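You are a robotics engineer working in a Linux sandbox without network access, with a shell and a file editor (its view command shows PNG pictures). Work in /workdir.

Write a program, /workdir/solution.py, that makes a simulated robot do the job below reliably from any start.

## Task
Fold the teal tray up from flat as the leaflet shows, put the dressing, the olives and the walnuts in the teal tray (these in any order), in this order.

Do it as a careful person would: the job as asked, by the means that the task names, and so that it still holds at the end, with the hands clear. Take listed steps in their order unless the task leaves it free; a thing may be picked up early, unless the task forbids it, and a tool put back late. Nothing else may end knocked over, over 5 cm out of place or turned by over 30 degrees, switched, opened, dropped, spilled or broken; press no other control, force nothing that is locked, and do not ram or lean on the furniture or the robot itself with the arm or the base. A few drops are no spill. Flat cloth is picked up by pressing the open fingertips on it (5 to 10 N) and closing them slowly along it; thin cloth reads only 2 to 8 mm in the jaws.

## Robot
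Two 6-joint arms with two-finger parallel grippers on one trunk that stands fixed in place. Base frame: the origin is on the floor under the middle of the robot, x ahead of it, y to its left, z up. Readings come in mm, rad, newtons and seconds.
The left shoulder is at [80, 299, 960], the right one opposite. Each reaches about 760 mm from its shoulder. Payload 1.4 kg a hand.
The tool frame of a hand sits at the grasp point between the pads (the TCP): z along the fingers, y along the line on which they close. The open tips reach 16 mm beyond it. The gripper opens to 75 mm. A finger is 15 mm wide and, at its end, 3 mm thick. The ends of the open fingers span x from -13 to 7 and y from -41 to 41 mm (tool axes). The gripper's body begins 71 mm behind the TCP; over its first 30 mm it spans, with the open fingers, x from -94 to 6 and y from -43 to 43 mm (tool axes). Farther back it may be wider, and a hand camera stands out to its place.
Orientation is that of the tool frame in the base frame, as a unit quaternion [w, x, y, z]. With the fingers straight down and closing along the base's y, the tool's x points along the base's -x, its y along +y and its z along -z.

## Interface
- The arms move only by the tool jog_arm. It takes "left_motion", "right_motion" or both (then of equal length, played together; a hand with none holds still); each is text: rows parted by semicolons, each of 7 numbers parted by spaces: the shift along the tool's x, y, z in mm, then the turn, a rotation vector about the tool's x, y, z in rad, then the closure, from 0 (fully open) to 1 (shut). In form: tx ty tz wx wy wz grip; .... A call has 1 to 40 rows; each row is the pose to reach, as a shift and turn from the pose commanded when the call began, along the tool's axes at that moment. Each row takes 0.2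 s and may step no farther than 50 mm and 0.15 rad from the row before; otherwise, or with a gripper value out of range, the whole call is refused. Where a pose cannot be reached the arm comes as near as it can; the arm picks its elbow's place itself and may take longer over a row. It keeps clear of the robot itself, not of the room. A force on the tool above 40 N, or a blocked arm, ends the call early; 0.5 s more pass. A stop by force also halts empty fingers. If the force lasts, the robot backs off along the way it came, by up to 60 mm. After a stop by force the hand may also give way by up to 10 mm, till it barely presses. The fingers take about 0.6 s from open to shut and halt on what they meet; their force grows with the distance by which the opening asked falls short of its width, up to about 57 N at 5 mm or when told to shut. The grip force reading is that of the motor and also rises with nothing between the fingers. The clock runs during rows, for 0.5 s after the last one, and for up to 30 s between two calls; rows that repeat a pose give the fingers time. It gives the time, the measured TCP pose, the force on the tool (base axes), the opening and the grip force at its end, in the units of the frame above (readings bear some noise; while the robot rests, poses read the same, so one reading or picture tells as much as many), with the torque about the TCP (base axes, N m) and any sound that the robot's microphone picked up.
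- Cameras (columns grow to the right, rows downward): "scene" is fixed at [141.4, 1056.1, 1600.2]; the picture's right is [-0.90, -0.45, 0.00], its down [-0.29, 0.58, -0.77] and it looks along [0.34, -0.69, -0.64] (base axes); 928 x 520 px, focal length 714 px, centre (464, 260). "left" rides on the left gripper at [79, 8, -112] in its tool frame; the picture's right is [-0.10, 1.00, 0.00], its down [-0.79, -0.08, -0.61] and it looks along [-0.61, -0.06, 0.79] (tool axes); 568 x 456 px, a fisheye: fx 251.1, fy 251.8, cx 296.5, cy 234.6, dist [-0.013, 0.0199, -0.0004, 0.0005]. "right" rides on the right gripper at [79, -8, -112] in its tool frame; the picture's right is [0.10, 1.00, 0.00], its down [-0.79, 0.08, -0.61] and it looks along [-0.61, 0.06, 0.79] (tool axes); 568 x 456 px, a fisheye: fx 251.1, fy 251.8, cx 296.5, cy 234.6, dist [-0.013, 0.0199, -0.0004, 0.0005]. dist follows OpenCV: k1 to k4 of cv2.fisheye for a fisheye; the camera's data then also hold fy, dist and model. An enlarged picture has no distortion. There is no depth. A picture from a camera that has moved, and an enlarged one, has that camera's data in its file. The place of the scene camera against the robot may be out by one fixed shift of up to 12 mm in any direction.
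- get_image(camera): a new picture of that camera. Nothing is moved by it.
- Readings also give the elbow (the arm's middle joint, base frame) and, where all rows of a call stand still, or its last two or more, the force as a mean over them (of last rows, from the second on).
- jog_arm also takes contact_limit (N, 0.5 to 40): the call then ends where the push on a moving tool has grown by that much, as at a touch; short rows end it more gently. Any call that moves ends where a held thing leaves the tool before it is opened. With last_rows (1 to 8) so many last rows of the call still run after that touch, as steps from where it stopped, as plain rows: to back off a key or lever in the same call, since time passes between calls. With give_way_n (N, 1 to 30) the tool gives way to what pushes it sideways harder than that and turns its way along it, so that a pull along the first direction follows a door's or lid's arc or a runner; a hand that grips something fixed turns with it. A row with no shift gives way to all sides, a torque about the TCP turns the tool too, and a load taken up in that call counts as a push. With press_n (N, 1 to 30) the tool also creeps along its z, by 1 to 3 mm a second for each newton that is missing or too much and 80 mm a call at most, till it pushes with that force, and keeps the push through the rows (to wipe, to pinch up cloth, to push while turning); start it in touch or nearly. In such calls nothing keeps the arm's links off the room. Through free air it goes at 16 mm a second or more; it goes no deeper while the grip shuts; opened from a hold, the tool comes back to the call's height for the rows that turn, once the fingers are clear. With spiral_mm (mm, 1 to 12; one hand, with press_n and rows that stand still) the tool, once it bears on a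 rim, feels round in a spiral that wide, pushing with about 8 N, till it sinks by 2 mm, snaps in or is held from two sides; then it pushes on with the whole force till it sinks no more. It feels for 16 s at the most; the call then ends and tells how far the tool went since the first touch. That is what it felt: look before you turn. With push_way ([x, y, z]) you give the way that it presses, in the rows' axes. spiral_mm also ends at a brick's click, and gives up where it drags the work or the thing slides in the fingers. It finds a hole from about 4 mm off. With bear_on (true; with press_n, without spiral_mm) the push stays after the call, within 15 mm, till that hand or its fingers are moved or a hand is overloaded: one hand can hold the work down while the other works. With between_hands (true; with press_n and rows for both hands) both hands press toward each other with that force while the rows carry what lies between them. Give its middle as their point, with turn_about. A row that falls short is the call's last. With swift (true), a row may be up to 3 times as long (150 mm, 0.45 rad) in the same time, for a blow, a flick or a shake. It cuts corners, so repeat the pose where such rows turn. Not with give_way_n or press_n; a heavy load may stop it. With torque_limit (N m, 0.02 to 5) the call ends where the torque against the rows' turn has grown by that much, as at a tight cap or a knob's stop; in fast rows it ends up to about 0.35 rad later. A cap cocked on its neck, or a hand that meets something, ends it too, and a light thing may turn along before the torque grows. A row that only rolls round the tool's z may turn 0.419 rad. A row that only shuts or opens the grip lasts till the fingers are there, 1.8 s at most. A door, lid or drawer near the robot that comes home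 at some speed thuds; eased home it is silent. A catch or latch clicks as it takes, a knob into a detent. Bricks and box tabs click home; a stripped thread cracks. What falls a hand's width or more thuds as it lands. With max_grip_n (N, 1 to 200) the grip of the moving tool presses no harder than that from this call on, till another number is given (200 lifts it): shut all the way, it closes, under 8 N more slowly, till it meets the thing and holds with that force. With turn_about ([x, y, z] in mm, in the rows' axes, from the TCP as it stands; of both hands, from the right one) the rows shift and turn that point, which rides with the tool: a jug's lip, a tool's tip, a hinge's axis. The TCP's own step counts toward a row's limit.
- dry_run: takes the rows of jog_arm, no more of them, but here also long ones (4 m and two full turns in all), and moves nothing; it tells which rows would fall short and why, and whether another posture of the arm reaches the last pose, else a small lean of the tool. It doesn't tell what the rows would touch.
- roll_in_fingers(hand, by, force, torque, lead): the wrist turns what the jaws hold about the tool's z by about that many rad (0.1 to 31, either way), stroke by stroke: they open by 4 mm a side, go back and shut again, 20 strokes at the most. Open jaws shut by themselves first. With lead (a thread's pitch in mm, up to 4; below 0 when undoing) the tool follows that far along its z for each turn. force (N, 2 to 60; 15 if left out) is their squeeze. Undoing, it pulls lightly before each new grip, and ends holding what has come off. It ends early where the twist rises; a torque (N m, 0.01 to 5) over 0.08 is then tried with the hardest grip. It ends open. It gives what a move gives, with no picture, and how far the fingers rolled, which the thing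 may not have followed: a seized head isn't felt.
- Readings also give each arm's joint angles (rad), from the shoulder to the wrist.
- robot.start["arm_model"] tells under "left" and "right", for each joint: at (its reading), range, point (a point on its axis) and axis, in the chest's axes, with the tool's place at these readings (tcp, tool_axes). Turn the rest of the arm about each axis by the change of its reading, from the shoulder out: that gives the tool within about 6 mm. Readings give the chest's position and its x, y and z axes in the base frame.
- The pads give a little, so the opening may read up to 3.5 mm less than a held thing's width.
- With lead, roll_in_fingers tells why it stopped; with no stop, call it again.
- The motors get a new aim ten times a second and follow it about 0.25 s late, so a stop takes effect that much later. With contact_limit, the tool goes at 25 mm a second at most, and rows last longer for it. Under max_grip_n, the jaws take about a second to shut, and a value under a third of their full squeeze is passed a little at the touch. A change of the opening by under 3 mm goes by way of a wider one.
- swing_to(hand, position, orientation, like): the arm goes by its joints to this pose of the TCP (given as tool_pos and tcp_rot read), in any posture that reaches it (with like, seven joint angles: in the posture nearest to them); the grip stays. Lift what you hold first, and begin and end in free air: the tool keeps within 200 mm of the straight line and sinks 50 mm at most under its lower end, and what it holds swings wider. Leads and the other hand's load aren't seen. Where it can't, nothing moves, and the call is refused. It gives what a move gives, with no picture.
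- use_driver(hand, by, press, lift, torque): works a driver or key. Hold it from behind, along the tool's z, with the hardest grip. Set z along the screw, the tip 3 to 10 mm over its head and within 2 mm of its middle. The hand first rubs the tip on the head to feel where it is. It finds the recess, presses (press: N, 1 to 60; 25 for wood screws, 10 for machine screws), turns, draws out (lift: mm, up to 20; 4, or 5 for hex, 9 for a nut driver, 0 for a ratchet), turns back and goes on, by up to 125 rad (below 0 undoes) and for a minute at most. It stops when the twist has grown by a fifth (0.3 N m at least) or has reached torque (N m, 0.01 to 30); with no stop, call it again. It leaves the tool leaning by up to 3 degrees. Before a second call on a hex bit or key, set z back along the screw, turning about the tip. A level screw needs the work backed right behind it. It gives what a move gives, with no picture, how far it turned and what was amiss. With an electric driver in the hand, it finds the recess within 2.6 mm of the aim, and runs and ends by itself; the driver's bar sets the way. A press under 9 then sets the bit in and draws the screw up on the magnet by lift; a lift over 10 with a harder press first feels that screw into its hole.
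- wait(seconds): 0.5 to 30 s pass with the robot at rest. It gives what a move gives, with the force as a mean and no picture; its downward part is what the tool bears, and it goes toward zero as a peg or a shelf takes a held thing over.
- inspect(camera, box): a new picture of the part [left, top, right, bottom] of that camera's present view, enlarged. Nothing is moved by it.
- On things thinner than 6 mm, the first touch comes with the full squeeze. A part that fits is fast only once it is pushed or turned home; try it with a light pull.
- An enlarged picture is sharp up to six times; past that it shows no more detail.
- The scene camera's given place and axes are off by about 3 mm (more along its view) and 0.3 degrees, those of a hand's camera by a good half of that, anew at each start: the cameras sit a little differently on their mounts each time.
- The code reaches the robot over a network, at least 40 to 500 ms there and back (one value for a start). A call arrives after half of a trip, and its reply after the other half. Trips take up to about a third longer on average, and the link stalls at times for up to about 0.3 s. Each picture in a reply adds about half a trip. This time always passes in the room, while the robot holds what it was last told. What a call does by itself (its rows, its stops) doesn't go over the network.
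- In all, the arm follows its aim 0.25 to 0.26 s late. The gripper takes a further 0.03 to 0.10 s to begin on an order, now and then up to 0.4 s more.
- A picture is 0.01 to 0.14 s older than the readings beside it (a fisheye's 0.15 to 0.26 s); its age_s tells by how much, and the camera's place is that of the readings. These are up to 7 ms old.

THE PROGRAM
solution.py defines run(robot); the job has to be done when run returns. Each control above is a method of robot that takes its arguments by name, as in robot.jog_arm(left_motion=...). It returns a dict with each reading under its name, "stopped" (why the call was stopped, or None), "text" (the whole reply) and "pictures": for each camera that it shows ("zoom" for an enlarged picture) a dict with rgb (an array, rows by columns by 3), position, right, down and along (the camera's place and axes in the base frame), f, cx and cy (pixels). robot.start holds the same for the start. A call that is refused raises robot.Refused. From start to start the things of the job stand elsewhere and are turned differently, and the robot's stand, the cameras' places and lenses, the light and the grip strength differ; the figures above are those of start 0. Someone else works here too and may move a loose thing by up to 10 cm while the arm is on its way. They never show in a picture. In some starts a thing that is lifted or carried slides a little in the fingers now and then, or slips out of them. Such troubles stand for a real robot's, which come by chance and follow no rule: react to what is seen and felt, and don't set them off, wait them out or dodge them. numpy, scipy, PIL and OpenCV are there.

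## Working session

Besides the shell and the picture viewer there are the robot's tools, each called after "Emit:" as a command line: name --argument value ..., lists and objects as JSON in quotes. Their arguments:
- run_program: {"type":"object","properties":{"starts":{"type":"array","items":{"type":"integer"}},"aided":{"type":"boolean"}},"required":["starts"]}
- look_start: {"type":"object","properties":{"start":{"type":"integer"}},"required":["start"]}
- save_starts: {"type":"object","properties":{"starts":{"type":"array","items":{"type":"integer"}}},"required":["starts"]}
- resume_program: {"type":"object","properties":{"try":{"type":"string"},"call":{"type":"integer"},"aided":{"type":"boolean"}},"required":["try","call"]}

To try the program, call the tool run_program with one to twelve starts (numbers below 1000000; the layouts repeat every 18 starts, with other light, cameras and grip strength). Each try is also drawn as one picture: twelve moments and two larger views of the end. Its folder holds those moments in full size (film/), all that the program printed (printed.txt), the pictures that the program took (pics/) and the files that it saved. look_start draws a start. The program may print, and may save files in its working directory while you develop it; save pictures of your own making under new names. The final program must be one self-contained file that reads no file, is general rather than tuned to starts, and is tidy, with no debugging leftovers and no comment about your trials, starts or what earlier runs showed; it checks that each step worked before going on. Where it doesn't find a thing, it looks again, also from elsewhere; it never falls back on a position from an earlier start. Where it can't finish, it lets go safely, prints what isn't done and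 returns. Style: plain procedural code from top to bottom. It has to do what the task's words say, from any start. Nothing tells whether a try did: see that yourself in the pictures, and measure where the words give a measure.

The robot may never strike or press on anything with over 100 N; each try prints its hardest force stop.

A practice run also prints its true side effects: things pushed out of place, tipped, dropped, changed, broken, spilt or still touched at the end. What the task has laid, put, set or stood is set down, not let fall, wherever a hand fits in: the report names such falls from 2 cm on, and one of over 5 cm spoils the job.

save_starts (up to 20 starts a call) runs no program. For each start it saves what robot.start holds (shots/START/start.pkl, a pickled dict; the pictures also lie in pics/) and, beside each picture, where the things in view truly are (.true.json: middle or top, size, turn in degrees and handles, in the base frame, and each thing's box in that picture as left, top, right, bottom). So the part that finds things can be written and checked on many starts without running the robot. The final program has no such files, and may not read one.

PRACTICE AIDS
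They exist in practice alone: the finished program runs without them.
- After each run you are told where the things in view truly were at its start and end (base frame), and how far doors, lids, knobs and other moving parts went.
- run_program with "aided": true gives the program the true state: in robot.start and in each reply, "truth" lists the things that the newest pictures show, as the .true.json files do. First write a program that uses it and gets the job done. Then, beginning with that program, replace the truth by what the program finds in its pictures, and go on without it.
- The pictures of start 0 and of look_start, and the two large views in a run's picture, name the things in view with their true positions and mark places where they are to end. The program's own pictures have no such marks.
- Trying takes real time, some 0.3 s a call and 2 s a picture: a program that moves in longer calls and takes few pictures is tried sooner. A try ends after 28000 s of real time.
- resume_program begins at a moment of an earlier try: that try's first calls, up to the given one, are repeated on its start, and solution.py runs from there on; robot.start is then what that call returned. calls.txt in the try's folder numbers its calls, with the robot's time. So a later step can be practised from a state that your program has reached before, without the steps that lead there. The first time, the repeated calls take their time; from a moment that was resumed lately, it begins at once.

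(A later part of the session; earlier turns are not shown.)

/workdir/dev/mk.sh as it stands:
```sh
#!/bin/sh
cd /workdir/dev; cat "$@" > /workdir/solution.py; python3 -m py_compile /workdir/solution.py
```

```bash
cd /workdir/src; cat p3*.py
```

```text
# ------------------------------------------------- holding the tray by a wall

def pinch(hand, wall, u, tilt):
    """Take a long wall between the fingers; it then stands upright."""
    axes = from_end(hand, tilt)
    for _ in range(3):
        v = wall[1] * (46 + 20 * cos_sin(S.angles[wall])[0])
        if arrive(hand, [u, v, 65], axes, TIP, closure=0.55, span=150):
            glide(hand, at(hand, [u, v, 13], axes, TIP), speed=25)
            set_fingers(hand, 1)
            note('tip', 'pinch', hand, TIP)
            if 0.4 < finger_gap(hand) < 4:
                return
            let_go(hand)
    raise RuntimeError('a wall of the tray could not be taken hold of')


def let_go(hand):
    set_fingers(hand, min(0.6, S.closure[hand]))
    glide(hand, lifted(hand, 65))
    S.command[hand] = measured(hand)


def carry(shift, turn):
    """Lift the tray a little by its near wall, shift and turn it, and set it down."""
    pinch('left', NEAR, -30 if turn > 45 else 0, 0)
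    tray, held = S.tray['left'], inv(S.tray['left']) @ S.command['left']
    inward = min(0, S.edge + 115 - tray[0, 3] - shift[0] / 2) * (turn > 45)
    frames = [pose(shift * part + [inward * np.sin(np.pi * part) ** 2, 0, 0]) @ tray @ pose(axes=rot_z(turn * part))
              for part in np.linspace(0, 1, 13)]
    if glide('left', *[raised(frame @ held, 16) for frame in frames], speed=35):
        glide('left', frames[-1] @ held, speed=15)
    note('tip', 'carried', 'left', TIP)
    now = measured('left') @ inv(held)
    S.tray['left'] = pose([*now[:2, 3], tray[2, 3]], tray[:3, :3] @ rot_z(yaw_of(now) - yaw_of(tray)))
    let_go('left')


def bring(goal, reverse=False):
    """Set the tray down at a goal, its other end toward the left hand if reversed."""
    park_right()
    for _ in range(5):
        tray = S.tray['left']
        shift = (goal - tray)[:3, 3] * [1, 1, 0]
        turn = (yaw_of(goal) + 180 * reverse - yaw_of(tray) + 90) % 360 - 90
        note('mark', 'bring', shift, turn)
        if np.linalg.norm(shift) < 20 and abs(turn) < 9:
            break
        carry(shift, turn)
        require(any(arrive('left', [0, 0, height], from_end('left', 0), within=30, span=150)
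                    for height in (100, 180)), 'the tray was lost from sight')
    else:
        raise RuntimeError('the tray could not be moved')
    if reverse:
        S.tray['left'] = S.tray['left'] @ pose(axes=rot_z(180))
        S.angles = {(name[0], *(-sign for sign in name[1:])): angle for name, angle in S.angles.items()}
        glide('left', *[at('left', [0, 0, 110], lean(azimuth, 0)) for azimuth in (0, -60, -120)])
    S.tray['right'] = S.tray['left']
    watch('left', WALLS + [name for name in EARS if S.angles[name] < 45])


# ------------------------------------------------------------------ the ends

def tuck_ear(ear):
    """The right hand holds a wall upright; the left sweeps its ear round into the tray."""
    side = ear[2]
    wall, axes = ('wall', side), lean(-90, 15 - 5 * side)
    glide('left', at('left', [133, 0, 80], axes, TIP), closure=1)
    pinch('right', wall, -30, 32)
    glide('right', raised(S.command['right'], 4), speed=10)
    resting, S.angles[wall] = S.angles[wall], 90
    c, s = cos_sin(min(0, S.angles[ear]))
    start = 103 + 30 * c, 72 - 32 * s
    arrive('left', [start[0], side * start[1], 55], axes, TIP, span=45)
    way = start, (133, 62), (131, 50), (126, 37), (119, 24), (110, 14), (85, 11), (72, 14), (72, 28)
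    move({'left': [at('left', [u, side * v, 10], axes, TIP) for u, v in way]}, step=5)
    dwell(2)
    note('tip', 'ear', 'left', TIP)
    move({'left': [at('left', [74, side * 10, z], axes, TIP) for z in (10, 65)]}, step=15)
    glide('right', raised(S.command['right'], -4), speed=10)
    let_go('right')
    glide('right', raised(rest_pose('right'), 10))
    S.angles[wall], S.angles[ear] = resting, 90
    watch('left', WALLS + [ear])
    S.angles[ear] = ear_angle(take_picture('left'), S.tray['left'], ear)


def crease_flap():
    """Tip the tray up on its left end, so that the table bends the flap there."""
    park_right()
    pinch('left', NEAR, 15, -12)
    tray, held = S.tray['left'], inv(S.tray['left']) @ S.command['left']
    path = [tray @ pose([0, 0, 3]) @ turned_about([105, 0, 0], rot_y(angle)) @ held
            for angle in range(0, 66, 5)]
    path = [target for target in path if in_reach('left', target, 0.4)]
    glide('left', *path, speed=25)
    dwell(5)
    note('tip', 'tipped', 'left', TIP)
    glide('left', *path[-2::-1], tray @ held, speed=25)
    let_go('left')
    S.angles[OUTER] = 30
    watch('left', WALLS + [OUTER])


def fork(u, z, tilt, gap):
    """The left hand astride the flap, the tip of its inner finger at (u, z)."""
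    axes = rot_y(tilt) @ lean(-90, 15)
    inner = TIP + [0, -np.sign(axes[0, 1]) * gap / 2, 0]
    return at('left', [u, 0, z], axes, inner), 1 - gap / 75


def curl_flap():
    """Push the flap upright, over the ears and down inside, till it lies between the fingers."""
    look('left', [OUTER], span=45)
    c, s = cos_sin(S.angles[OUTER])
    if S.angles['top', 1]:
        gap, (u, z), way = 34, (152, 25), ((111, 28), (109, 48), (80, 46))
    else:
        gap, (u, z) = 42, (121 + 88 * c, 88 * s - 22)
        way = (150, z + 14), (125, 70), (104, 75), (90, 73), (78, 65), (71, 54), (69, 43), (71, 39)
    above, closure = fork(u, z + 58, 22, gap)
    glide('left', above, closure=closure)
    look('left', [OUTER])
    glide('left', fork(u, z, 22, gap)[0])
    move({'left': [fork(*spot, 22, gap) for spot in way]}, step=4, hold=1)
    for spot in (73, 33, 16, 36), (77, 26, 12, 31.5), (79, 20, 8, 28), (81, 14, 4, 25):
        move({'left': [fork(*spot)]}, step=4, hold=1)
    note('tip', 'roll', 'left', TIP)


def latch_flap():
    """Squeeze the curled flap low down, then stroke its tab into the slot; True once it clicks."""
    clicks = S.clicks
    for z in (0, -4, -8):
        move({'left': [fork(82, z, 0, 25)]}, step=5, hold=2)
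        floor = tip_in_tray('left', TIP)[2]
        move({'left': [(fork(101, floor, 0, 6)[0], 1)]}, hold=3, max_grip_n=35)
        note('tip', 'shut', 'left', TIP)
        if finger_gap('left') < 8:
            break
    for attempt in range(4):
        if S.clicks > clicks:
            break
        if attempt:
            for z in (floor, floor + 18):
                move({'left': [fork(96, z, 0, 11)]}, step=3, hold=2, max_grip_n=200)
            move({'left': [(fork(100, floor + 18, 0, 6)[0], 1)]}, hold=3, max_grip_n=25)
            note('tip', 'again', 'left', TIP)
        set_fingers('left', 1, hold=5, max_grip_n=6)
        move({'left': [fork(100, floor - 8, 0, 6)[0]]}, step=2, hold=3, max_grip_n=6)
        note('tip', 'seat', 'left', TIP)
    move({'left': [(fork(100, floor + 2, 0, 6)[0], 0.7)]}, hold=4, max_grip_n=200)
    return S.clicks > clicks


def roll_flap():
    """The right hand holds the tray while the left makes the flap into a double end wall."""
    start, closure = fork(130, 110, 0, 42)
    glide('left', lifted('left', 30), start, closure=closure)
    watch('right')
    pinch('right', NEAR, -30, 32)
    resting, S.angles[NEAR] = S.angles[NEAR], 90
    curl_flap()
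    latched = latch_flap()
    glide('left', lifted('left', 90))
    let_go('right')
    glide('right', raised(rest_pose('right'), 10))
    S.angles[NEAR] = resting
    S.angles[OUTER], S.angles['top', 1], S.angles['inner', 1] = (90, 90, 90) if latched else (52, 56, 50)
    watch('left', WALLS + [OUTER])


def fold_ends(station):
    for reverse in (False, True):
        bring(station, reverse)
        watch('right')
        for side in (1, -1):
            repeat_until(('ear', 1, side), 70, tuck_ear, ('ear', 1, side))
    for reverse in (False, True):
        bring(station, reverse)
        repeat_until(OUTER, 18, crease_flap)
        repeat_until(OUTER, 78, roll_flap)
```

```bash
cd /workdir/src; cat p4*.py p9*.py dbg.py; cat b.sh mk.sh mkr.py; cat ../lb.sh
```

```text
# ------------------------------------------------------------------ the jars

def over_spot(name, u, height, tilt):
    """The right hand's pose when the jar it holds is at a height over its spot in the tray."""
    return at('right', [u, 0, CARD + JARS[name] - GRASP + height], lean(-10, tilt), HOLD)


def jar_azimuth(lid):
    """The way the right hand leans at a jar: from its shoulder, but close to that with the camera aside."""
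    return azimuth_to('right', lid) + np.interp(distance_to('right', lid), (260, 380), (45, 0))


def jar_tilt(name, lid, u):
    """The least tilt at which the right hand can both take a jar and set it in the tray."""
    for tilt in range(24, 60, 3):
        taking = pose(lid - [0, 0, GRASP], lean(jar_azimuth(lid), tilt))
        if all(in_reach('right', target) for target in (taking, raised(taking, 50), over_spot(name, u + 10, 70, tilt))):
            break
    return tilt


def sight_jar(name, lid, u, back, up):
    """Home in on a jar from behind and above it; gives where its lid is, or None if that is not seen."""
    for _ in range(4):
        tilt, azimuth = jar_tilt(name, lid, u), jar_azimuth(lid)
        hover = pose(lid + [*-back * vec(*cos_sin(azimuth)), up - GRASP], lean(azimuth, tilt))
        glide('right', lifted('right', max(0, hover[2, 3] - S.command['right'][2, 3])), hover, closure=0.04)
        S.command['right'] = measured('right')
        view = take_picture('right')
        expected, lid = lid, find_lid(view, name, lid[2] - JARS[name])
        note('jar', name, view, expected, lid)
        if lid is None or np.linalg.norm(lid - expected) < up / 3:
            break
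    return lid


def take_jar(name, lid, u):
    """Grip a jar; gives the hand's tilt, or None if it holds nothing."""
    roughly = sight_jar(name, lid, u, 70, 110)
    if roughly is None:
        return None
    for back, up in ((55, 50), (70, 80)):
        lid = sight_jar(name, roughly, u, back, up)
        if lid is not None:
            tilt = jar_tilt(name, lid, u)
            S.held, S.grasp = name, placed(lid - [0, 0, GRASP], lean(jar_azimuth(lid), tilt), HOLD)
            glide('right', S.grasp, speed=25)
            set_fingers('right', 1, hold=5, max_grip_n=40)
            note('grip', name)
            return tilt if holding_jar() else None
    return None


def lower_jar(goal):
    """Lower the held jar till something bears it; True if that is no higher than the goal."""
    if not (glide('right', raised(goal, 70), raised(goal, 12), speed=25) and holding_jar()):
        return False
    down = S.command['right'][:3, :3].T @ [0, 0, -1]
    move({'right': [S.command['right']]}, hold=10, press_n=4, push_way=down.round(3).tolist())
    S.command['right'] = measured('right')
    return (S.command['right'] - goal)[2, 3] < 25


def release_jar():
    set_fingers('right', min(0.18, S.closure['right']), hold=3)
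    glide('right', lifted('right', 45), lifted('right', 100), speed=30)


def set_jar_in(name, u, tilt):
    """Carry the held jar over the tray and stand it on its spot, unless it is lost on the way."""
    for height in (110, 110, 150, 110, 190, 110):
        before, lookout = S.tray['right'], over_spot(name, -25 - 1.8 * tilt, height, tilt)
        glide('right', lifted('right', max(0, lookout[2, 3] + 12 - S.command['right'][2, 3])), speed=30)
        if holding_jar():
            glide('right', lookout, speed=35)
        note('grip', name)
        if not holding_jar():
            return
        if (look('right', span=150) and gap_between(before, S.tray['right'])[0] < 40
                and lower_jar(over_spot(name, u, 0, tilt))):
            return
    raise RuntimeError('the %s found no room in the tray' % name)


def fill_tray():
    """Stand the jars in the tray, the nearest first and from the far end on."""
    glide('left', lifted('left', 60), pose([280, 400, 980], lean(0, 10)))
    for _ in range(10):
        lids = survey_jars()
        seen = [name for name in S.waiting if name in lids]
        if not seen:
            break
        name = min(seen, key=lambda name: distance_to('right', lids[name]))
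        u = 60 * (len(S.waiting) - 2)
        note('mark', name)
        tilt = take_jar(name, lids[name], u)
        if tilt:
            set_jar_in(name, u, tilt)
        note('grip', name)
        release_jar()
    require(not S.waiting, 'not every jar was found and seen to stand in the tray')
    park_right()


# ------------------------------------------------------------------- the job

def begin(robot):
    S.robot, S.reading, S.clicks, S.stops = robot, robot.start, 0, 0
    chest = np.array(robot.start['chest position'])
    S.arm = {hand: read_arm(robot.start['arm_model'][hand], chest) for hand in HANDS}
    S.skew = {hand: np.zeros(3) for hand in HANDS}
    S.command = {hand: measured(hand) for hand in HANDS}
    S.closure = dict.fromkeys(HANDS, 0.0)
    S.angles = dict.fromkeys(WALLS + EARS + FLAPS, 0.0)
    S.folded, S.waiting = False, list(JARS)


def give_up(failure):
    """Say what is left undone, put a held jar back and take both hands away."""
    left = ['folding the tray'] * (not S.folded) + ['putting in the ' + name for name in S.waiting]
    print('Not done: %s (%s)' % (', '.join(left), failure))
    if holding_jar():
        lower_jar(S.grasp)
        release_jar()
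    for hand in HANDS:
        let_go(hand)


def run(robot):
    begin(robot)
    try:
        find_blank()
        x = max(S.edge + 107, 345)
        y = clear_of_jars(x, survey_jars())
        note('goal', S.edge, x, y)
        fold_long_walls(on_table(x, y, 93))
        fold_ends(on_table(max(S.edge + 70, 360), y, 78))
        S.folded = True
        fill_tray()
    except (RuntimeError, robot.Refused) as failure:
        give_up(failure)
import pickle
np.set_printoptions(precision=0,suppress=True,linewidth=200)
D=SimpleNamespace(truth=None,known={},looks=[],calls=0,last=None,flip=1,raw={})
def thing(n):
    for t in D.truth or ():
        if t['name']==n: return t
def tang():
    t=thing('teal tray')
    if not t or not hasattr(S,'tray'): return D.known
    B=S.tray['left']; y=min((t['yaw'],t['yaw']+180),key=lambda y:-np.cos(np.radians(y))*B[0,0]-np.sin(np.radians(y))*B[1,0])
    B=on_table(*t['centre'][:2],y); D.B=B
    for x in D.truth:
        if 'now' in x:
            p=apply(inv(B),x['pivot']); n=x['name']; u,v=int(np.sign(p[0])),int(np.sign(p[1]))
            D.raw[n]=x['now']
            D.known[('ear',u,v) if 'ear' in n else ('outer',u) if 'outer' in n else ('top',u) if 'top' in n else ('inner',u) if 'inner' in n else ('wall',v)]=x['now']
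    return D.known
def astr(a,short=False):
    g=lambda *k:'%.0f'%a[k] if k in a else '?'
    s='W %s %s'%(g('wall',-1),g('wall',1))
    return s if short else s+''.join(' |%s %s o%s t%s i%s'%(g('ear',e,-1),g('ear',e,1),g('outer',e),g('top',e),g('inner',e)) for e in(1,-1))
def tstr():
    a=tang(); t=thing('teal tray')
    return ('(%d %d y%d t%d) '%(*t['centre'][:2],t['yaw']%180,t['tilt']) if t else '')+astr(a,all(abs(v)<8 for k,v in a.items() if k[0]!='wall'))
def log(*a):
    with open('log.txt','a') as f: print('%d %.0fs'%(D.calls,S.reading['time_s']),*a,file=f)
def save():
    pickle.dump(D.looks,open('looks.pkl','wb'))
def note(kind,*a):
    if kind=='reply':
        r=a[0]; D.calls+=1
        if r.get('truth'): D.truth=r['truth']
        extra=[l for l in r['text'].split('\n') if not l.startswith(('left_','right_','left joints','right joints','chest','time_s','stops so far','scene','picture'))]
        for h in HANDS:
            if h+'_joint angles' in r and r[h+'_joint angles'][3]<0.5: log('   elbow',h[0],'%.2f'%r[h+'_joint angles'][3])
        if extra and 'left_tool_pos' in r and not r.get('pictures'): log('  !',[l[:150] for l in extra])
    elif kind=='look':
        h,view,free,fit=a; tr=dict(tang())
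        D.looks.append(dict(call=D.calls,hand=h,lens={k:v for k,v in view.lens.items() if k!='rgb'},png=cv2.imencode('.png',view.lens['rgb'])[1],prior=S.tray[h],pose=view.pose,angles=dict(S.angles),free=list(free),true=tr,tool=measured(h),fit=vars(fit),B=getattr(D,'B',None)))
        log('   look',h[0],fit.edges,'%.2f'%fit.overlap,'' if well_seen(fit,0.3 if S.folded else 0.9) else 'BAD','d%.0f'%gap_between(S.tray[h],fit.tray)[0],apply(inv(fit.tray)@measured(h),HEEL),np.degrees(S.skew[h][:2]),' '.join('%s%s=%.0f/%.0f'%(k[0][0],''.join('+-'[x<0] for x in k[1:]),fit.angles.get(k,0),tr.get(k,-99)) for k in free))
    elif kind=='tip':
        tag,h,p=a; I=inv(S.tray[h])
        if VERBOSE: took(S.robot.get_image(camera=h))
        log('  ',tag,h[0],tip_in_tray(h,p),'c',apply(I@S.command[h],p),'F',I[:3,:3]@S.reading[h+'_wrist_force'],'g',finger_gap(h),tstr() if VERBOSE else '')
    elif kind=='lid': pass
    elif kind=='jar':
        n,view,lid,seen=a; t=thing(n); tp=np.r_[t['centre'][:2],t['foot_top_z'][1]] if t else None
        D.looks.append(dict(call=D.calls,hand='jar',name=n,lens={k:v for k,v in view.lens.items() if k!='rgb'},png=cv2.imencode('.png',view.lens['rgb'])[1],pose=view.pose,lid=lid,seen=seen,true=tp,thing=t))
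        log('   jar',n,'true',tp,'seen-prior',None if seen is None else seen-lid,'seen-true',None if seen is None or tp is None else seen-tp)
    elif kind=='grip':
        t=thing(a[0]); tang()
        log('  grip',a[0],'tcp',measured('right')[:3,3],'c',S.command['right'][:3,3],'F',np.array(S.reading['right_wrist_force']),'g',finger_gap('right'),t and (t['centre'],t.get('tilt'),apply(inv(D.B),t['centre'])))
    elif kind=='survey':
        log('survey',{n:(p-[*thing(n)['centre'][:2],thing(n)['foot_top_z'][1]] if thing(n) else p) for n,p in a[1].items()})
    elif kind=='step': log('STEP',a[1],'est',astr(S.angles),'TRUE',tstr())
    else: log(kind,*a,tstr())
    if kind in('step','slide','mark'):
        with open('state_%d.pkl'%D.calls,'wb') as f: pickle.dump({k:v for k,v in vars(S).items() if k not in('robot','reading')},f)
VERBOSE=False
_run=run
def run(robot):
    D.truth=robot.start.get('truth')
    try: _run(robot)
    finally: save()
#!/bin/sh
cd /workdir/src; ./mk.sh $(ls p0.py p1.py p2.py p3.py p4.py p9.py dbg.py -U 2>/dev/null)
#!/bin/sh
cd /workdir/src; cat "$@" > /workdir/solution.py; python3 -m py_compile /workdir/solution.py; python3 -m pyflakes /workdir/solution.py 2>/dev/null
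#!/usr/bin/env python3
# mkr.py rundir call "code"  -> solution.py that resumes from that state
import sys,base64,subprocess,os
d,call,code=sys.argv[1:4]
parts=[f for f in('p0.py','p1.py','p2.py','p3.py','p4.py','p9.py','dbg.py') if os.path.exists('/workdir/src/'+f)]
subprocess.run(['/workdir/src/mk.sh',*parts])
b=base64.b64encode(open('/workdir/runs/%s/state_%s.pkl'%(d,call),'rb').read()).decode()
open('/workdir/solution.py','a').write('''
def run(robot):
    import base64
    S.stops=S.attempt=0; S.least_overlap=0.9; S.folded=False; S.waiting=list(JARS); S.skew={h:np.zeros(3) for h in HANDS}; vars(S).update(pickle.loads(base64.b64decode(%r)))
    S.robot,S.reading=robot,robot.start; D.truth=robot.start.get('truth'); D.calls=%s
    if 'left_tool_pos' not in S.reading: dwell(0.5)
    try: exec(%r,globals())
    except RuntimeError as e: log('FAILED',e); print('Not done:',e)
    finally: save()
'''%(b,call,code))
#!/bin/sh
# very brief log
for d in "$@"; do echo "== $d"; grep -e STEP -e '  !' -e BAD -e unsettled -e elbow -e FAIL -e ' slide' -e ' goal' -e ' mark' -e None /workdir/runs/$d/log.txt | sed -e 's/ est W.*TRUE//' -e 's/out of reach, approached as far as the arm can: row [0-9]*//' | cut -c1-170; done
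```

```bash
cd /workdir; ./lb.sh 089_start202; sed -n '/^1[2-9][0-9] /,$p' runs/089_start202/log.txt | head -170 | cut -c1-200
```

```text
== 089_start202
3 4s goal 218.0 345 140 (437 168 y117 t0) W -0 -0
5 7s slide [-95. -35.   0.] -17.749688851626445 (437 168 y117 t0) W -0 -0
15 22s slide [-20.  -3.   0.] -17.23810887141437 (362 137 y116 t0) W 0 0
30 48s slide [-9.  0.  0.] -1.6856879408666288 (350 133 y101 t0) W 0 0
54 91s STEP ('wall', -1) (353 132 y103 t0) W 30 1
74 124s STEP ('wall', 1) (353 131 y102 t0) W 38 21
98 168s STEP ('wall', -1) (353 131 y102 t0) W 87 21 |-8 0 o0 t1 i-0 |-8 0 o0 t1 i-0
120 209s STEP ('wall', 1) (354 130 y103 t0) W 87 89 |-8 -14 o0 t1 i-0 |-8 -14 o0 t1 i-0
121 214s mark bring [ 8. 11.  0.] -19.66151090450292 (354 130 y103 t0) W 87 89 |-8 -14 o0 t1 i-0 |-8 -14 o0 t1 i-0
133 232s mark bring [ -7. -10.   0.] 1.6991767027854507 (362 141 y82 t0) W 87 88 |-8 -14 o-0 t1 i-0 |-8 -14 o0 t1 i-0
161 284s STEP ('ear', 1, 1) (368 137 y81 t0) W 87 89 |-8 74 o0 t1 i-0 |-8 -14 o1 t1 i-0
185 328s STEP ('ear', 1, -1) (373 138 y80 t0) W 87 89 |87 74 o0 t1 i-0 |-8 -14 o1 t1 i-0
186 333s mark bring [-8.  3.  0.] 183.27858246953053 (373 138 y80 t0) W 87 89 |87 74 o0 t1 i-0 |-8 -14 o1 t1 i-0
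200 360s mark bring [-18.  -3.   0.] 1.3296119505884008 (382 142 y83 t0) W 87 89 |86 74 o0 t1 i-0 |-8 -14 o1 t1 i-0
229 419s STEP ('ear', 1, 1) (386 138 y82 t0) W 89 87 |-14 74 o0 t1 i-0 |74 86 o1 t1 i-0
253 464s STEP ('ear', 1, -1) (389 137 y82 t0) W 89 87 |87 74 o0 t1 i-0 |74 86 o1 t1 i-0
254 468s mark bring [-25.   4.   0.] 1.707777651276544 (389 137 y82 t0) W 89 87 |87 74 o0 t1 i-0 |74 86 o1 t1 i-0
266 485s mark bring [-11.  -6.   0.] 0.7932998036723546 (365 141 y83 t0) W 89 87 |87 74 o0 t1 i-0 |74 86 o1 t1 i-0
284 525s STEP ('outer', 1) (364 142 y83 t0) W 89 87 |87 75 o22 t1 i1 |74 86 o1 t1 i-0
296 546s    unsettled l [223.   3.   6.] c [226.  -0.  -8.] F [ 7.  2. 33.] g 41.1 
317 594s   ! ['stopped in row 11 (left hand): the force on the tool passed its limit at 45 N (the readings are from after the stop); the commanded pose is now the me']
323 607s   ! ['stopped in row 2 (left hand): the force on the tool passed its limit at 42 N (the readings are from after the stop); the commanded pose is now the mea']
330 620s    look l 130 0.86 BAD d18 [77. 21. 80.] [-0. -2.] w-=89/89 w+=87/87 o+=78/9
332 622s STEP ('outer', 1) (364 138 y81 t0) W 89 87 |87 74 o9 t14 i26 |74 86 o0 t0 i-0
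341 636s    look l 169 0.89 BAD d42 [116.  -6. 114.] [ 1. -2.] o+=11/9
343 639s    look l 167 0.86 BAD d13 [168.  -2.  76.] [ 1. -2.] o+=-0/9
376 710s STEP ('outer', 1) (367 136 y80 t0) W 89 87 |87 74 o9 t75 i27 |74 86 o-0 t0 i-0
402 759s   ! ['stopped in row 13 (left hand): the force on the tool passed its limit at 44 N (the readings are from after the stop); the commanded pose is now the me']
407 771s   ! ['stopped in row 16 (left hand): the force on the tool passed its limit at 41 N (the readings are from after the stop); the commanded pose is now the me']
420 797s STEP ('outer', 1) (366 134 y77 t0) W 75 87 |87 74 o9 t77 i48 |73 86 o0 t0 i-0
447 847s   ! ['stopped in row 2 (left hand): the force on the tool passed its limit at 40 N (the readings are from after the stop); the commanded pose is now the mea']
464 882s STEP ('outer', 1) (366 130 y75 t0) W 75 87 |87 74 o8 t76 i48 |73 86 o0 t0 i-0
490 931s   ! ['stopped in row 12 (left hand): the force on the tool passed its limit at 46 N (the readings are from after the stop); the commanded pose is now the me']
508 968s STEP ('outer', 1) (365 127 y71 t0) W 75 87 |87 74 o8 t74 i52 |73 86 o0 t0 i-0
530 1008s   ! ['stopped in row 3 (left hand): the force on the tool passed its limit at 40 N (the readings are from after the stop); the commanded pose is now the mea']
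534 1017s   ! ['stopped in row 12 (left hand): the force on the tool passed its limit at 48 N (the readings are from after the stop); the commanded pose is now the me']
552 1055s STEP ('outer', 1) (365 125 y69 t0) W 75 87 |87 74 o8 t75 i53 |73 86 o-0 t0 i-0
578 1104s   ! ['stopped in row 14 (left hand): the force on the tool passed its limit at 45 N (the readings are from after the stop); the commanded pose is now the me']
589 1129s   ! ['stopped in row 2 (left hand): the force on the tool passed its limit at 40 N (the readings are from after the stop); the commanded pose is now the mea']
596 1142s STEP ('outer', 1) (365 122 y67 t0) W 75 87 |87 74 o8 t64 i54 |73 86 o0 t0 i-0
622 1191s   ! ['stopped in row 13 (left hand): the force on the tool passed its limit at 43 N (the readings are from after the stop); the commanded pose is now the me']
640 1228s STEP ('outer', 1) (365 120 y64 t0) W 76 87 |87 74 o8 t73 i52 |73 86 o0 t0 i-0
120 209s    look l 136 0.97  d6 [73. -4. 83.] [-1. -1.] w-=89/87 w+=89/89 e++=-14/-14
120 209s STEP ('wall', 1) est W 89 89 |-8 -14 o0 t0 i0 |-8 -14 o0 t0 i0 TRUE (354 130 y103 t0) W 87 89 |-8 -14 o0 t1 i-0 |-8 -14 o0 t1 i-0
121 214s mark bring [ 8. 11.  0.] -19.66151090450292 (354 130 y103 t0) W 87 89 |-8 -14 o0 t1 i-0 |-8 -14 o0 t1 i-0
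123 217s    look l 95 0.98  d13 [-3. 56. 62.] [-1. -2.] 
125 218s    look l 103 0.98  d2 [ 4. 46. 64.] [-1. -2.] 
127 222s    pinch l [ 1. 46. 14.] c [ 0. 46. 13.] F [ 1. -0.  1.] g 1.2 
129 227s    carried l [26. 34. 14.] c [25. 34. 13.] F [-0. -0.  1.] g 1.2 
133 232s    look l 116 0.96  d3 [  0.  -0. 100.] [-0. -2.] 
133 232s mark bring [ -7. -10.   0.] 1.6991767027854507 (362 141 y82 t0) W 87 88 |-8 -14 o-0 t1 i-0 |-8 -14 o0 t1 i-0
135 235s    look l 153 0.97  d14 [83. -8. 86.] [-0. -3.] w-=89/87 w+=88/88 e++=-14/-14 e+-=-9/-8 e-+=-14/-14 e--=-8/-8
137 239s    look r 153 0.98  d7 [-68.   2.  81.] [-1.  1.] 
141 247s    look r 119 0.97  d4 [-31.  46.  59.] [-1.  1.] 
143 249s    look r 121 0.97  d1 [-37.  48.  59.] [-1.  1.] 
145 252s    pinch r [-29.  46.  16.] c [-30.  47.  13.] F [-1.  1.  2.] g 1.2 
148 256s    look l 217 0.96  d12 [134.  81.  54.] [ 1. -1.] 
150 258s    look l 196 0.95  d2 [133.  87.  53.] [-1. -4.] 
152 269s    ear l [107.  21.  14.] c [72. 28. 10.] F [13. -3.  2.] g 0.0 
160 284s    look l 154 0.98  d20 [67. 15. 86.] [-1. -5.] w-=88/87 w+=90/89 e++=83/74
161 284s STEP ('ear', 1, 1) est W 88 90 |-9 75 o0 t0 i0 |-8 -14 o0 t0 i0 TRUE (368 137 y81 t0) W 87 89 |-8 74 o0 t1 i-0 |-8 -14 o1 t1 i-0
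165 292s    look r 162 0.97  d9 [-30. -38.  65.] [-1.  1.] 
167 294s    look r 166 0.97  d1 [-39. -48.  61.] [-1.  1.] 
169 298s    pinch r [-30. -48.  14.] c [-30. -47.  13.] F [0. 1. 1.] g 1.2 
172 301s    look l 99 0.98  d17 [121. -71.  55.] [ 1. -1.] 
174 303s    look l 98 0.98  d3 [131. -73.  51.] [-1. -2.] 
176 314s    ear l [ 72. -25.  10.] c [ 72. -28.  10.] F [-0.  2.  1.] g 0.0 
184 328s    look l 165 0.98  d19 [82.  7. 83.] [-2. -3.] w-=89/87 w+=90/89 e+-=84/87
185 328s STEP ('ear', 1, -1) est W 89 90 |85 75 o0 t0 i0 |-8 -14 o0 t0 i0 TRUE (373 138 y80 t0) W 87 89 |87 74 o0 t1 i-0 |-8 -14 o1 t1 i-0
186 333s mark bring [-8.  3.  0.] 183.27858246953053 (373 138 y80 t0) W 87 89 |87 74 o0 t1 i-0 |-8 -14 o1 t1 i-0
188 336s    look l 111 0.98  d15 [-30.  63.  66.] [ 1. -2.] 
190 338s    look l 111 0.99  d4 [-24.  43.  64.] [ 1. -4.] 
192 342s    pinch l [-30.  46.  13.] c [-30.  46.  13.] F [ 0. -1.  0.] g 1.2 
196 355s    carried l [ 34. -36.  13.] c [ 33. -36.  13.] F [-1.  0.  0.] g 1.2 
200 360s    look l 102 0.96  d5 [ -1.  -3. 101.] [ 1. -4.] 
200 360s mark bring [-18.  -3.   0.] 1.3296119505884008 (382 142 y83 t0) W 87 89 |86 74 o0 t1 i-0 |-8 -14 o1 t1 i-0
205 372s    look l 155 0.97  d5 [70.  0. 86.] [ 0. -3.] w-=92/89 w+=87/87 e++=-7/-8 e+-=-14/-14
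207 376s    look r 168 0.97  d9 [-75.   9.  80.] [-0.  1.] 
211 384s    look r 151 0.96  d2 [-34.  47.  60.] [-1.  1.] 
213 388s    pinch r [-30.  47.  13.] c [-30.  47.  13.] F [-1. -0.  1.] g 1.2 
216 392s    look l 208 0.95  d15 [137.  73.  53.] [ 0. -1.] 
218 394s    look l 196 0.95  d2 [133.  83.  53.] [-1. -4.] 
220 404s    ear l [106.  21.  13.] c [72. 28. 10.] F [11. -4.  4.] g 0.0 
228 419s    look l 162 0.98  d20 [68. 16. 87.] [-2. -4.] w-=91/89 w+=87/87 e++=75/74
229 419s STEP ('ear', 1, 1) est W 91 87 |-14 75 o0 t0 i0 |75 85 o0 t0 i0 TRUE (386 138 y82 t0) W 89 87 |-14 74 o0 t1 i-0 |74 86 o1 t1 i-0
233 427s    look r 181 0.96  d8 [-31. -38.  65.] [-1.  1.] 
235 429s    look r 169 0.96  d1 [-35. -46.  63.] [-1.  1.] 
237 433s    pinch r [-31. -46.  12.] c [-30. -46.  13.] F [-1.  2.  0.] g 1.2 
240 437s    look l 75 0.98  d15 [124. -78.  54.] [ 1. -1.] 
242 438s    look l 76 0.98  d2 [132. -74.  52.] [-2. -3.] 
244 450s    ear l [ 72. -26.   9.] c [ 72. -28.  10.] F [0. 2. 1.] g 0.0 
252 464s    look l 171 0.98  d19 [79.  9. 84.] [-2. -4.] w-=91/89 w+=87/87 e+-=84/87
253 464s STEP ('ear', 1, -1) est W 91 87 |85 75 o0 t0 i0 |75 85 o0 t0 i0 TRUE (389 137 y82 t0) W 89 87 |87 74 o0 t1 i-0 |74 86 o1 t1 i-0
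254 468s mark bring [-25.   4.   0.] 1.707777651276544 (389 137 y82 t0) W 89 87 |87 74 o0 t1 i-0 |74 86 o1 t1 i-0
256 471s    look l 183 0.97  d7 [ 4. 57. 63.] [ 0. -2.] 
258 473s    look l 96 0.97  d2 [ 5. 47. 63.] [-1. -5.] 
260 477s    pinch l [ 1. 47. 12.] c [ 0. 47. 13.] F [-1. -2.  1.] g 1.2 
262 480s    carried l [-3. 71. 14.] c [-4. 72. 13.] F [0. 0. 1.] g 1.2 
266 485s    look l 105 0.96  d5 [ -6.   1. 103.] [-0. -5.] 
266 485s mark bring [-11.  -6.   0.] 0.7932998036723546 (365 141 y83 t0) W 89 87 |87 74 o0 t1 i-0 |74 86 o1 t1 i-0
268 488s    look l 172 0.97  d11 [ 78. -12.  86.] [-0. -4.] w-=90/89 w+=88/87
271 494s    look l 142 0.97  d9 [17. 58. 67.] [ 0. -1.] 
273 496s    look l 100 0.98  d7 [20. 44. 59.] [-1. -4.] 
275 498s    look l 95 0.98  d1 [22. 46. 65.] [-0. -5.] 
277 502s    pinch l [15. 48. 13.] c [15. 47. 13.] F [ 0. -1.  1.] g 1.2 
279 513s    tipped l [71. 45. 88.] c [71. 47. 87.] F [0. 1. 1.] g 1.2 
284 525s    look l 178 0.97  d8 [ 73. -11.  92.] [ 0. -6.] w-=90/89 w+=87/87 o+=23/22
284 525s STEP ('outer', 1) est W 90 87 |85 75 o23 t0 i0 |75 85 o0 t0 i0 TRUE (364 142 y83 t0) W 89 87 |87 75 o22 t1 i1 |74 86 o1 t1 i-0
288 535s    look r 170 0.97  d8 [-73.  -4.  82.] [-1.  1.] 
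290 537s    look r 159 0.96  d1 [-35.  47.  61.] [-0.  1.] 
292 541s    pinch r [-30.  46.  13.] c [-30.  47.  13.] F [-1.  0.  2.] g 1.2 
293 541s    look l 191 0.96  d16 [149.   2. 112.] [ 1. -1.] o+=14/14
295 544s    look l 194 0.96  d11 [231.   2.  45.] [-2. -3.] o+=15/14
296 546s    unsettled l [223.   3.   6.] c [226.  -0.  -8.] F [ 7.  2. 33.] g 41.1 
303 565s    roll l [93.  1. 15.] c [93. -0. 13.] F [-0.  1.  1.] g 25.5 
305 568s    shut l [107.   1.   6.] c [104.  -0.   4.] F [ 0. -2.  1.] g 1.2 
307 572s    seat l [107.   1.   3.] c [103.  -0.  -4.] F [ 1.  5. 23.] g 1.8 
310 578s    again l [107.   1.  24.] c [103.  -0.  22.] F [0. 1. 0.] g 1.2 
312 584s    seat l [107.  -2.   4.] c [103.  -0.  -4.] F [ 0.  3. 25.] g 1.5 
315 589s    again l [107.   1.  24.] c [103.  -0.  22.] F [ 0. -3.  1.] g 0.9 
317 594s   ! ['stopped in row 11 (left hand): the force on the tool passed its limit at 45 N (the readings are from after the stop); the commanded pose is now the me']
317 594s    seat l [108.   1.  21.] c [108.   1.  21.] F [ 1.  3. 15.] g 0.9 
320 601s    again l [106.   5.  17.] c [103.   0.  22.] F [1. 0. 1.] g 1.2 
322 606s    seat l [106.   6.  -1.] c [103.   0.  -4.] F [ 1.  4. 35.] g 2.1 
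323 607s   ! ['stopped in row 2 (left hand): the force on the tool passed its limit at 42 N (the readings are from after the stop); the commanded pose is now the mea']
330 620s    look l 130 0.86 BAD d18 [77. 21. 80.] [-0. -2.] w-=89/89 w+=87/87 o+=78/9
332 622s    look l 172 0.95  d18 [ 70.  18. 152.] [-0. -2.] w-=91/89 w+=88/87 o+=9/9
332 622s STEP ('outer', 1) est W 91 88 |85 75 o9 t56 i50 |75 85 o0 t0 i0 TRUE (364 138 y81 t0) W 89 87 |87 74 o9 t14 i26 |74 86 o0 t0 i-0
336 630s    look r 155 0.97  d6 [-64.  -2.  87.] [-0.  1.] 
338 632s    look r 146 0.96  d3 [-37.  47.  60.] [0. 2.] 
340 636s    pinch r [-30.  46.  13.] c [-30.  47.  13.] F [-1.  1.  0.] g 1.2 
341 636s    look l 169 0.89 BAD d42 [116.  -6. 114.] [ 1. -2.] o+=11/9
343 639s    look l 167 0.86 BAD d13 [168.  -2.  76.] [ 1. -2.] o+=-0/9
349 653s    roll l [93. -1. 14.] c [93.  0. 13.] F [1. 1. 2.] g 25.2 
351 657s    shut l [105.  -4.   5.] c [104.  -0.   4.] F [-2. -2.  3.] g 1.5 
353 661s    seat l [104.  -3.   3.] c [103.  -0.  -4.] F [ 0.  5. 25.] g 2.1 
356 666s    again l [102.   1.  21.] c [103.   0.  22.] F [1. 1. 1.] g 1.2 
358 672s    seat l [103.  -2.   1.] c [103.  -0.  -4.] F [ 1.  4. 19.] g 2.4 
361 678s    again l [104.  -0.  21.] c [103.   0.  22.] F [ 1.  2. -0.] g 1.2 
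363 684s    seat l [104.  -1.   1.] c [103.  -0.  -4.] F [ 1.  3. 20.] g 2.4 
366 690s    again l [103.  -0.  22.] c [103.   0.  22.] F [ 1. -0.  2.] g 1.2 
368 695s    seat l [104.  -2.   1.] c [103.  -0.  -4.] F [ 0.  4. 19.] g 2.4 
376 710s    look l 223 0.96  d3 [70.  3. 86.] [ 1. -2.] w-=90/89 w+=88/87 o+=8/9
376 710s STEP ('outer', 1) est W 90 88 |85 75 o8 t56 i50 |75 85 o0 t0 i0 TRUE (367 136 y80 t0) W 89 87 |87 74 o9 t75 i27 |74 86 o-0 t0 i-0
380 718s    look r 163 0.97  d5 [-68.   3.  89.] [-0.  1.] 
382 720s    look r 149 0.96  d2 [-36.  46.  60.] [-0.  1.] 
384 724s    pinch r [-31.  46.  13.] c [-30.  47.  13.] F [0. 0. 3.] g 1.2 
385 724s    look l 194 0.94  d16 [150.   0. 111.] [ 0. -1.] o+=5/8
387 726s    look l 239 0.94  d6 [171.   6.  74.] [-2. -3.] o+=7/8
393 741s    roll l [92.  1. 15.] c [93. -0. 13.] F [ 1. -0.  1.] g 24.9 
395 744s    shut l [106.   2.   6.] c [104.   0.   5.] F [ 1. -1.  1.] g 1.2 
397 748s    seat l [105.   2.   4.] c [103.   0.  -3.] F [ 0.  8. 28.] g 2.1 
400 754s    again l [105.   1.  22.] c [103.   0.  23.] F [ 1. -1.  1.] g 1.2 
402 759s   ! ['stopped in row 13 (left hand): the force on the tool passed its limit at 44 N (the readings are from after the stop); the commanded pose is now the me']
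402 759s    seat l [105.   0.  18.] c [105.   0.  18.] F [-0.  4. 14.] g 1.2 
405 766s    again l [106.   3.  18.] c [103.   0.  23.] F [ 1. -2.  2.] g 1.2 
407 771s   ! ['stopped in row 16 (left hand): the force on the tool passed its limit at 41 N (the readings are from after the stop); the commanded pose is now the me']
407 771s    seat l [106.   2.   6.] c [106.   2.   6.] F [-1.  3. 15.] g 2.1 
410 777s    again l [105.   3.  18.] c [103.   0.  23.] F [2. 1. 0.] g 1.5 
412 783s    seat l [105.   5.   2.] c [103.   0.  -3.] F [-0.  6. 36.] g 1.5 
420 797s    look l 202 0.94  d11 [69. 12. 78.] [-0. -2.] w-=77/75 w+=88/87 o+=8/9
420 797s STEP ('outer', 1) est W 77 88 |85 75 o8 t56 i50 |75 85 o0 t0 i0 TRUE (366 134 y77 t0) W 75 87 |87 74 o9 t77 i48 |73 86 o0 t0 i-0
424 805s    look r 158 0.96  d4 [-66.   0.  88.] [-0.  1.] 
426 807s    look r 149 0.96  d2 [-36.  44.  61.] [-0.  1.] 
428 811s    pinch r [-29.  46.  14.] c [-30.  47.  13.] F [ 0. -0.  1.] g 1.2 
429 811s    look l 190 0.94  d15 [149.  -4. 113.] [ 0. -1.] o+=15/9
431 814s    look l 227 0.93  d8 [172.  11.  75.] [-1.  0.] o+=9/9
437 828s    roll l [93.  2. 13.] c [93. -0. 13.] F [ 1. -1.  0.] g 24.6 
439 831s    shut l [106.   2.   6.] c [104.   0.   5.] F [ 2. -0.  8.] g 1.2 
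441 835s    seat l [105.   3.   3.] c [103.   0.  -3.] F [ 1.  4. 29.] g 1.8 
444 840s    again l [107.   1.  21.] c [103.   0.  23.] F [ 0.  0. -0.] g 1.2 
446 846s    seat l [106.  -1.   4.] c [103.   0.  -3.] F [-0.  4. 28.] g 2.1 
447 847s   ! ['stopped in row 2 (left hand): the force on the tool passed its limit at 40 N (the readings are from after the stop); the commanded pose is now the mea']
449 851s    again l [106.   1.  21.] c [103.   0.  23.] F [1. 1. 0.] g 1.2 
451 857s    seat l [106.   1.   2.] c [103.   0.  -3.] F [-0.  5. 29.] g 1.8 
454 862s    again l [105.   1.  21.] c [103.   0.  23.] F [1. 1. 0.] g 1.5 
456 868s    seat l [105.  -0.   3.] c [103.   0.  -3.] F [ 1.  4. 29.] g 1.2 
464 882s    look l 205 0.95  d10 [70. 12. 80.] [ 0. -0.] w-=76/75 w+=88/87 o+=7/8
464 882s STEP ('outer', 1) est W 76 88 |85 75 o7 t56 i50 |75 85 o0 t0 i0 TRUE (366 130 y75 t0) W 75 87 |87 74 o8 t76 i48 |73 86 o0 t0 i-0
468 890s    look r 156 0.96  d5 [-67.  -1.  87.] [-0.  1.] 
470 892s    look r 148 0.96  d2 [-36.  44.  61.] [-0.  1.] 
472 897s    pinch r [-30.  47.  12.] c [-30.  47.  13.] F [1. 0. 0.] g 1.2 
473 897s    look l 188 0.94  d16 [146.  -3. 113.] [ 0. -1.] o+=14/9
475 899s    look l 229 0.93  d8 [173.  10.  73.] [-1. -1.] o+=8/9
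481 913s    roll l [93. -0. 13.] c [93.  0. 13.] F [ 1. -1. -0.] g 25.2 
483 916s    shut l [106.   0.   4.] c [104.  -0.   4.] F [ 1. -0.  4.] g 1.2 
485 920s    seat l [106.   1.   3.] c [103.   0.  -4.] F [-0.  6. 27.] g 1.8 
488 926s    again l [107.  -0.  21.] c [103.   0.  22.] F [ 3. -1.  0.] g 0.9 
490 931s   ! ['stopped in row 12 (left hand): the force on the tool passed its limit at 46 N (the readings are from after the stop); the commanded pose is now the me']
490 931s    seat l [108.  -1.  17.] c [108.  -1.  17.] F [ 1.  2. 15.] g 0.9 
493 937s    again l [106.   4.  16.] c [103.   0.  22.] F [ 1.  1. -1.] g 1.2 
495 943s    seat l [106.   5.  -1.] c [103.   0.  -4.] F [ 0.  4. 33.] g 2.1 
498 948s    again l [106.   4.  17.] c [103.   0.  22.] F [ 1.  2. -0.] g 1.5 
500 954s    seat l [105.   4.  -1.] c [103.   0.  -4.] F [-0.  6. 32.] g 1.5 
508 968s    look l 206 0.94  d11 [70. 14. 77.] [-0. -2.] w-=77/75 w+=88/87 o+=8/8
508 968s STEP ('outer', 1) est W 77 88 |85 75 o8 t56 i50 |75 85 o0 t0 i0 TRUE (365 127 y71 t0) W 75 87 |87 74 o8 t74 i52 |73 86 o0 t0 i-0
512 976s    look r 161 0.96  d4 [-67.  -3.  89.] [-0.  1.] 
514 979s    look r 146 0.96  d2 [-36.  44.  60.] [-0.  1.] 
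516 983s    pinch r [-30.  47.  13.] c [-30.  47.  13.] F [-1. -0.  2.] g 1.2 
517 983s    look l 188 0.94  d17 [148.  -5. 113.] [ 1. -1.] o+=14/9
519 985s    look l 228 0.93  d7 [171.  10.  74.] [-1. -1.] o+=8/9
525 999s    roll l [93.  2. 13.] c [93. -0. 13.] F [ 0. -1. -0.] g 24.9 
527 1003s    shut l [106.   2.   5.] c [104.   0.   4.] F [ 1. -2.  5.] g 1.2 
529 1007s    seat l [105.   3.   3.] c [103.   0.  -4.] F [ 2.  5. 25.] g 1.8 
530 1008s   ! ['stopped in row 3 (left hand): the force on the tool passed its limit at 40 N (the readings are from after the stop); the commanded pose is now the mea']
532 1012s    again l [107.   0.  21.] c [103.  -0.  22.] F [2. 0. 0.] g 0.9 
534 1017s   ! ['stopped in row 12 (left hand): the force on the tool passed its limit at 48 N (the readings are from after the stop); the commanded pose is now the me']
534 1017s    seat l [107.  -0.  17.] c [107.  -0.  17.] F [-1.  4. 15.] g 0.9 
537 1024s    again l [106.   4.  17.] c [103.  -0.  22.] F [ 1.  3. -0.] g 1.2 
539 1029s    seat l [105.   5.  -1.] c [103.   0.  -4.] F [ 1.  4. 30.] g 2.1 
542 1035s    again l [105.   4.  16.] c [103.  -0.  22.] F [1. 1. 0.] g 1.5 
544 1040s    seat l [105.   5.  -1.] c [103.   0.  -4.] F [-0.  6. 31.] g 1.5 
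```

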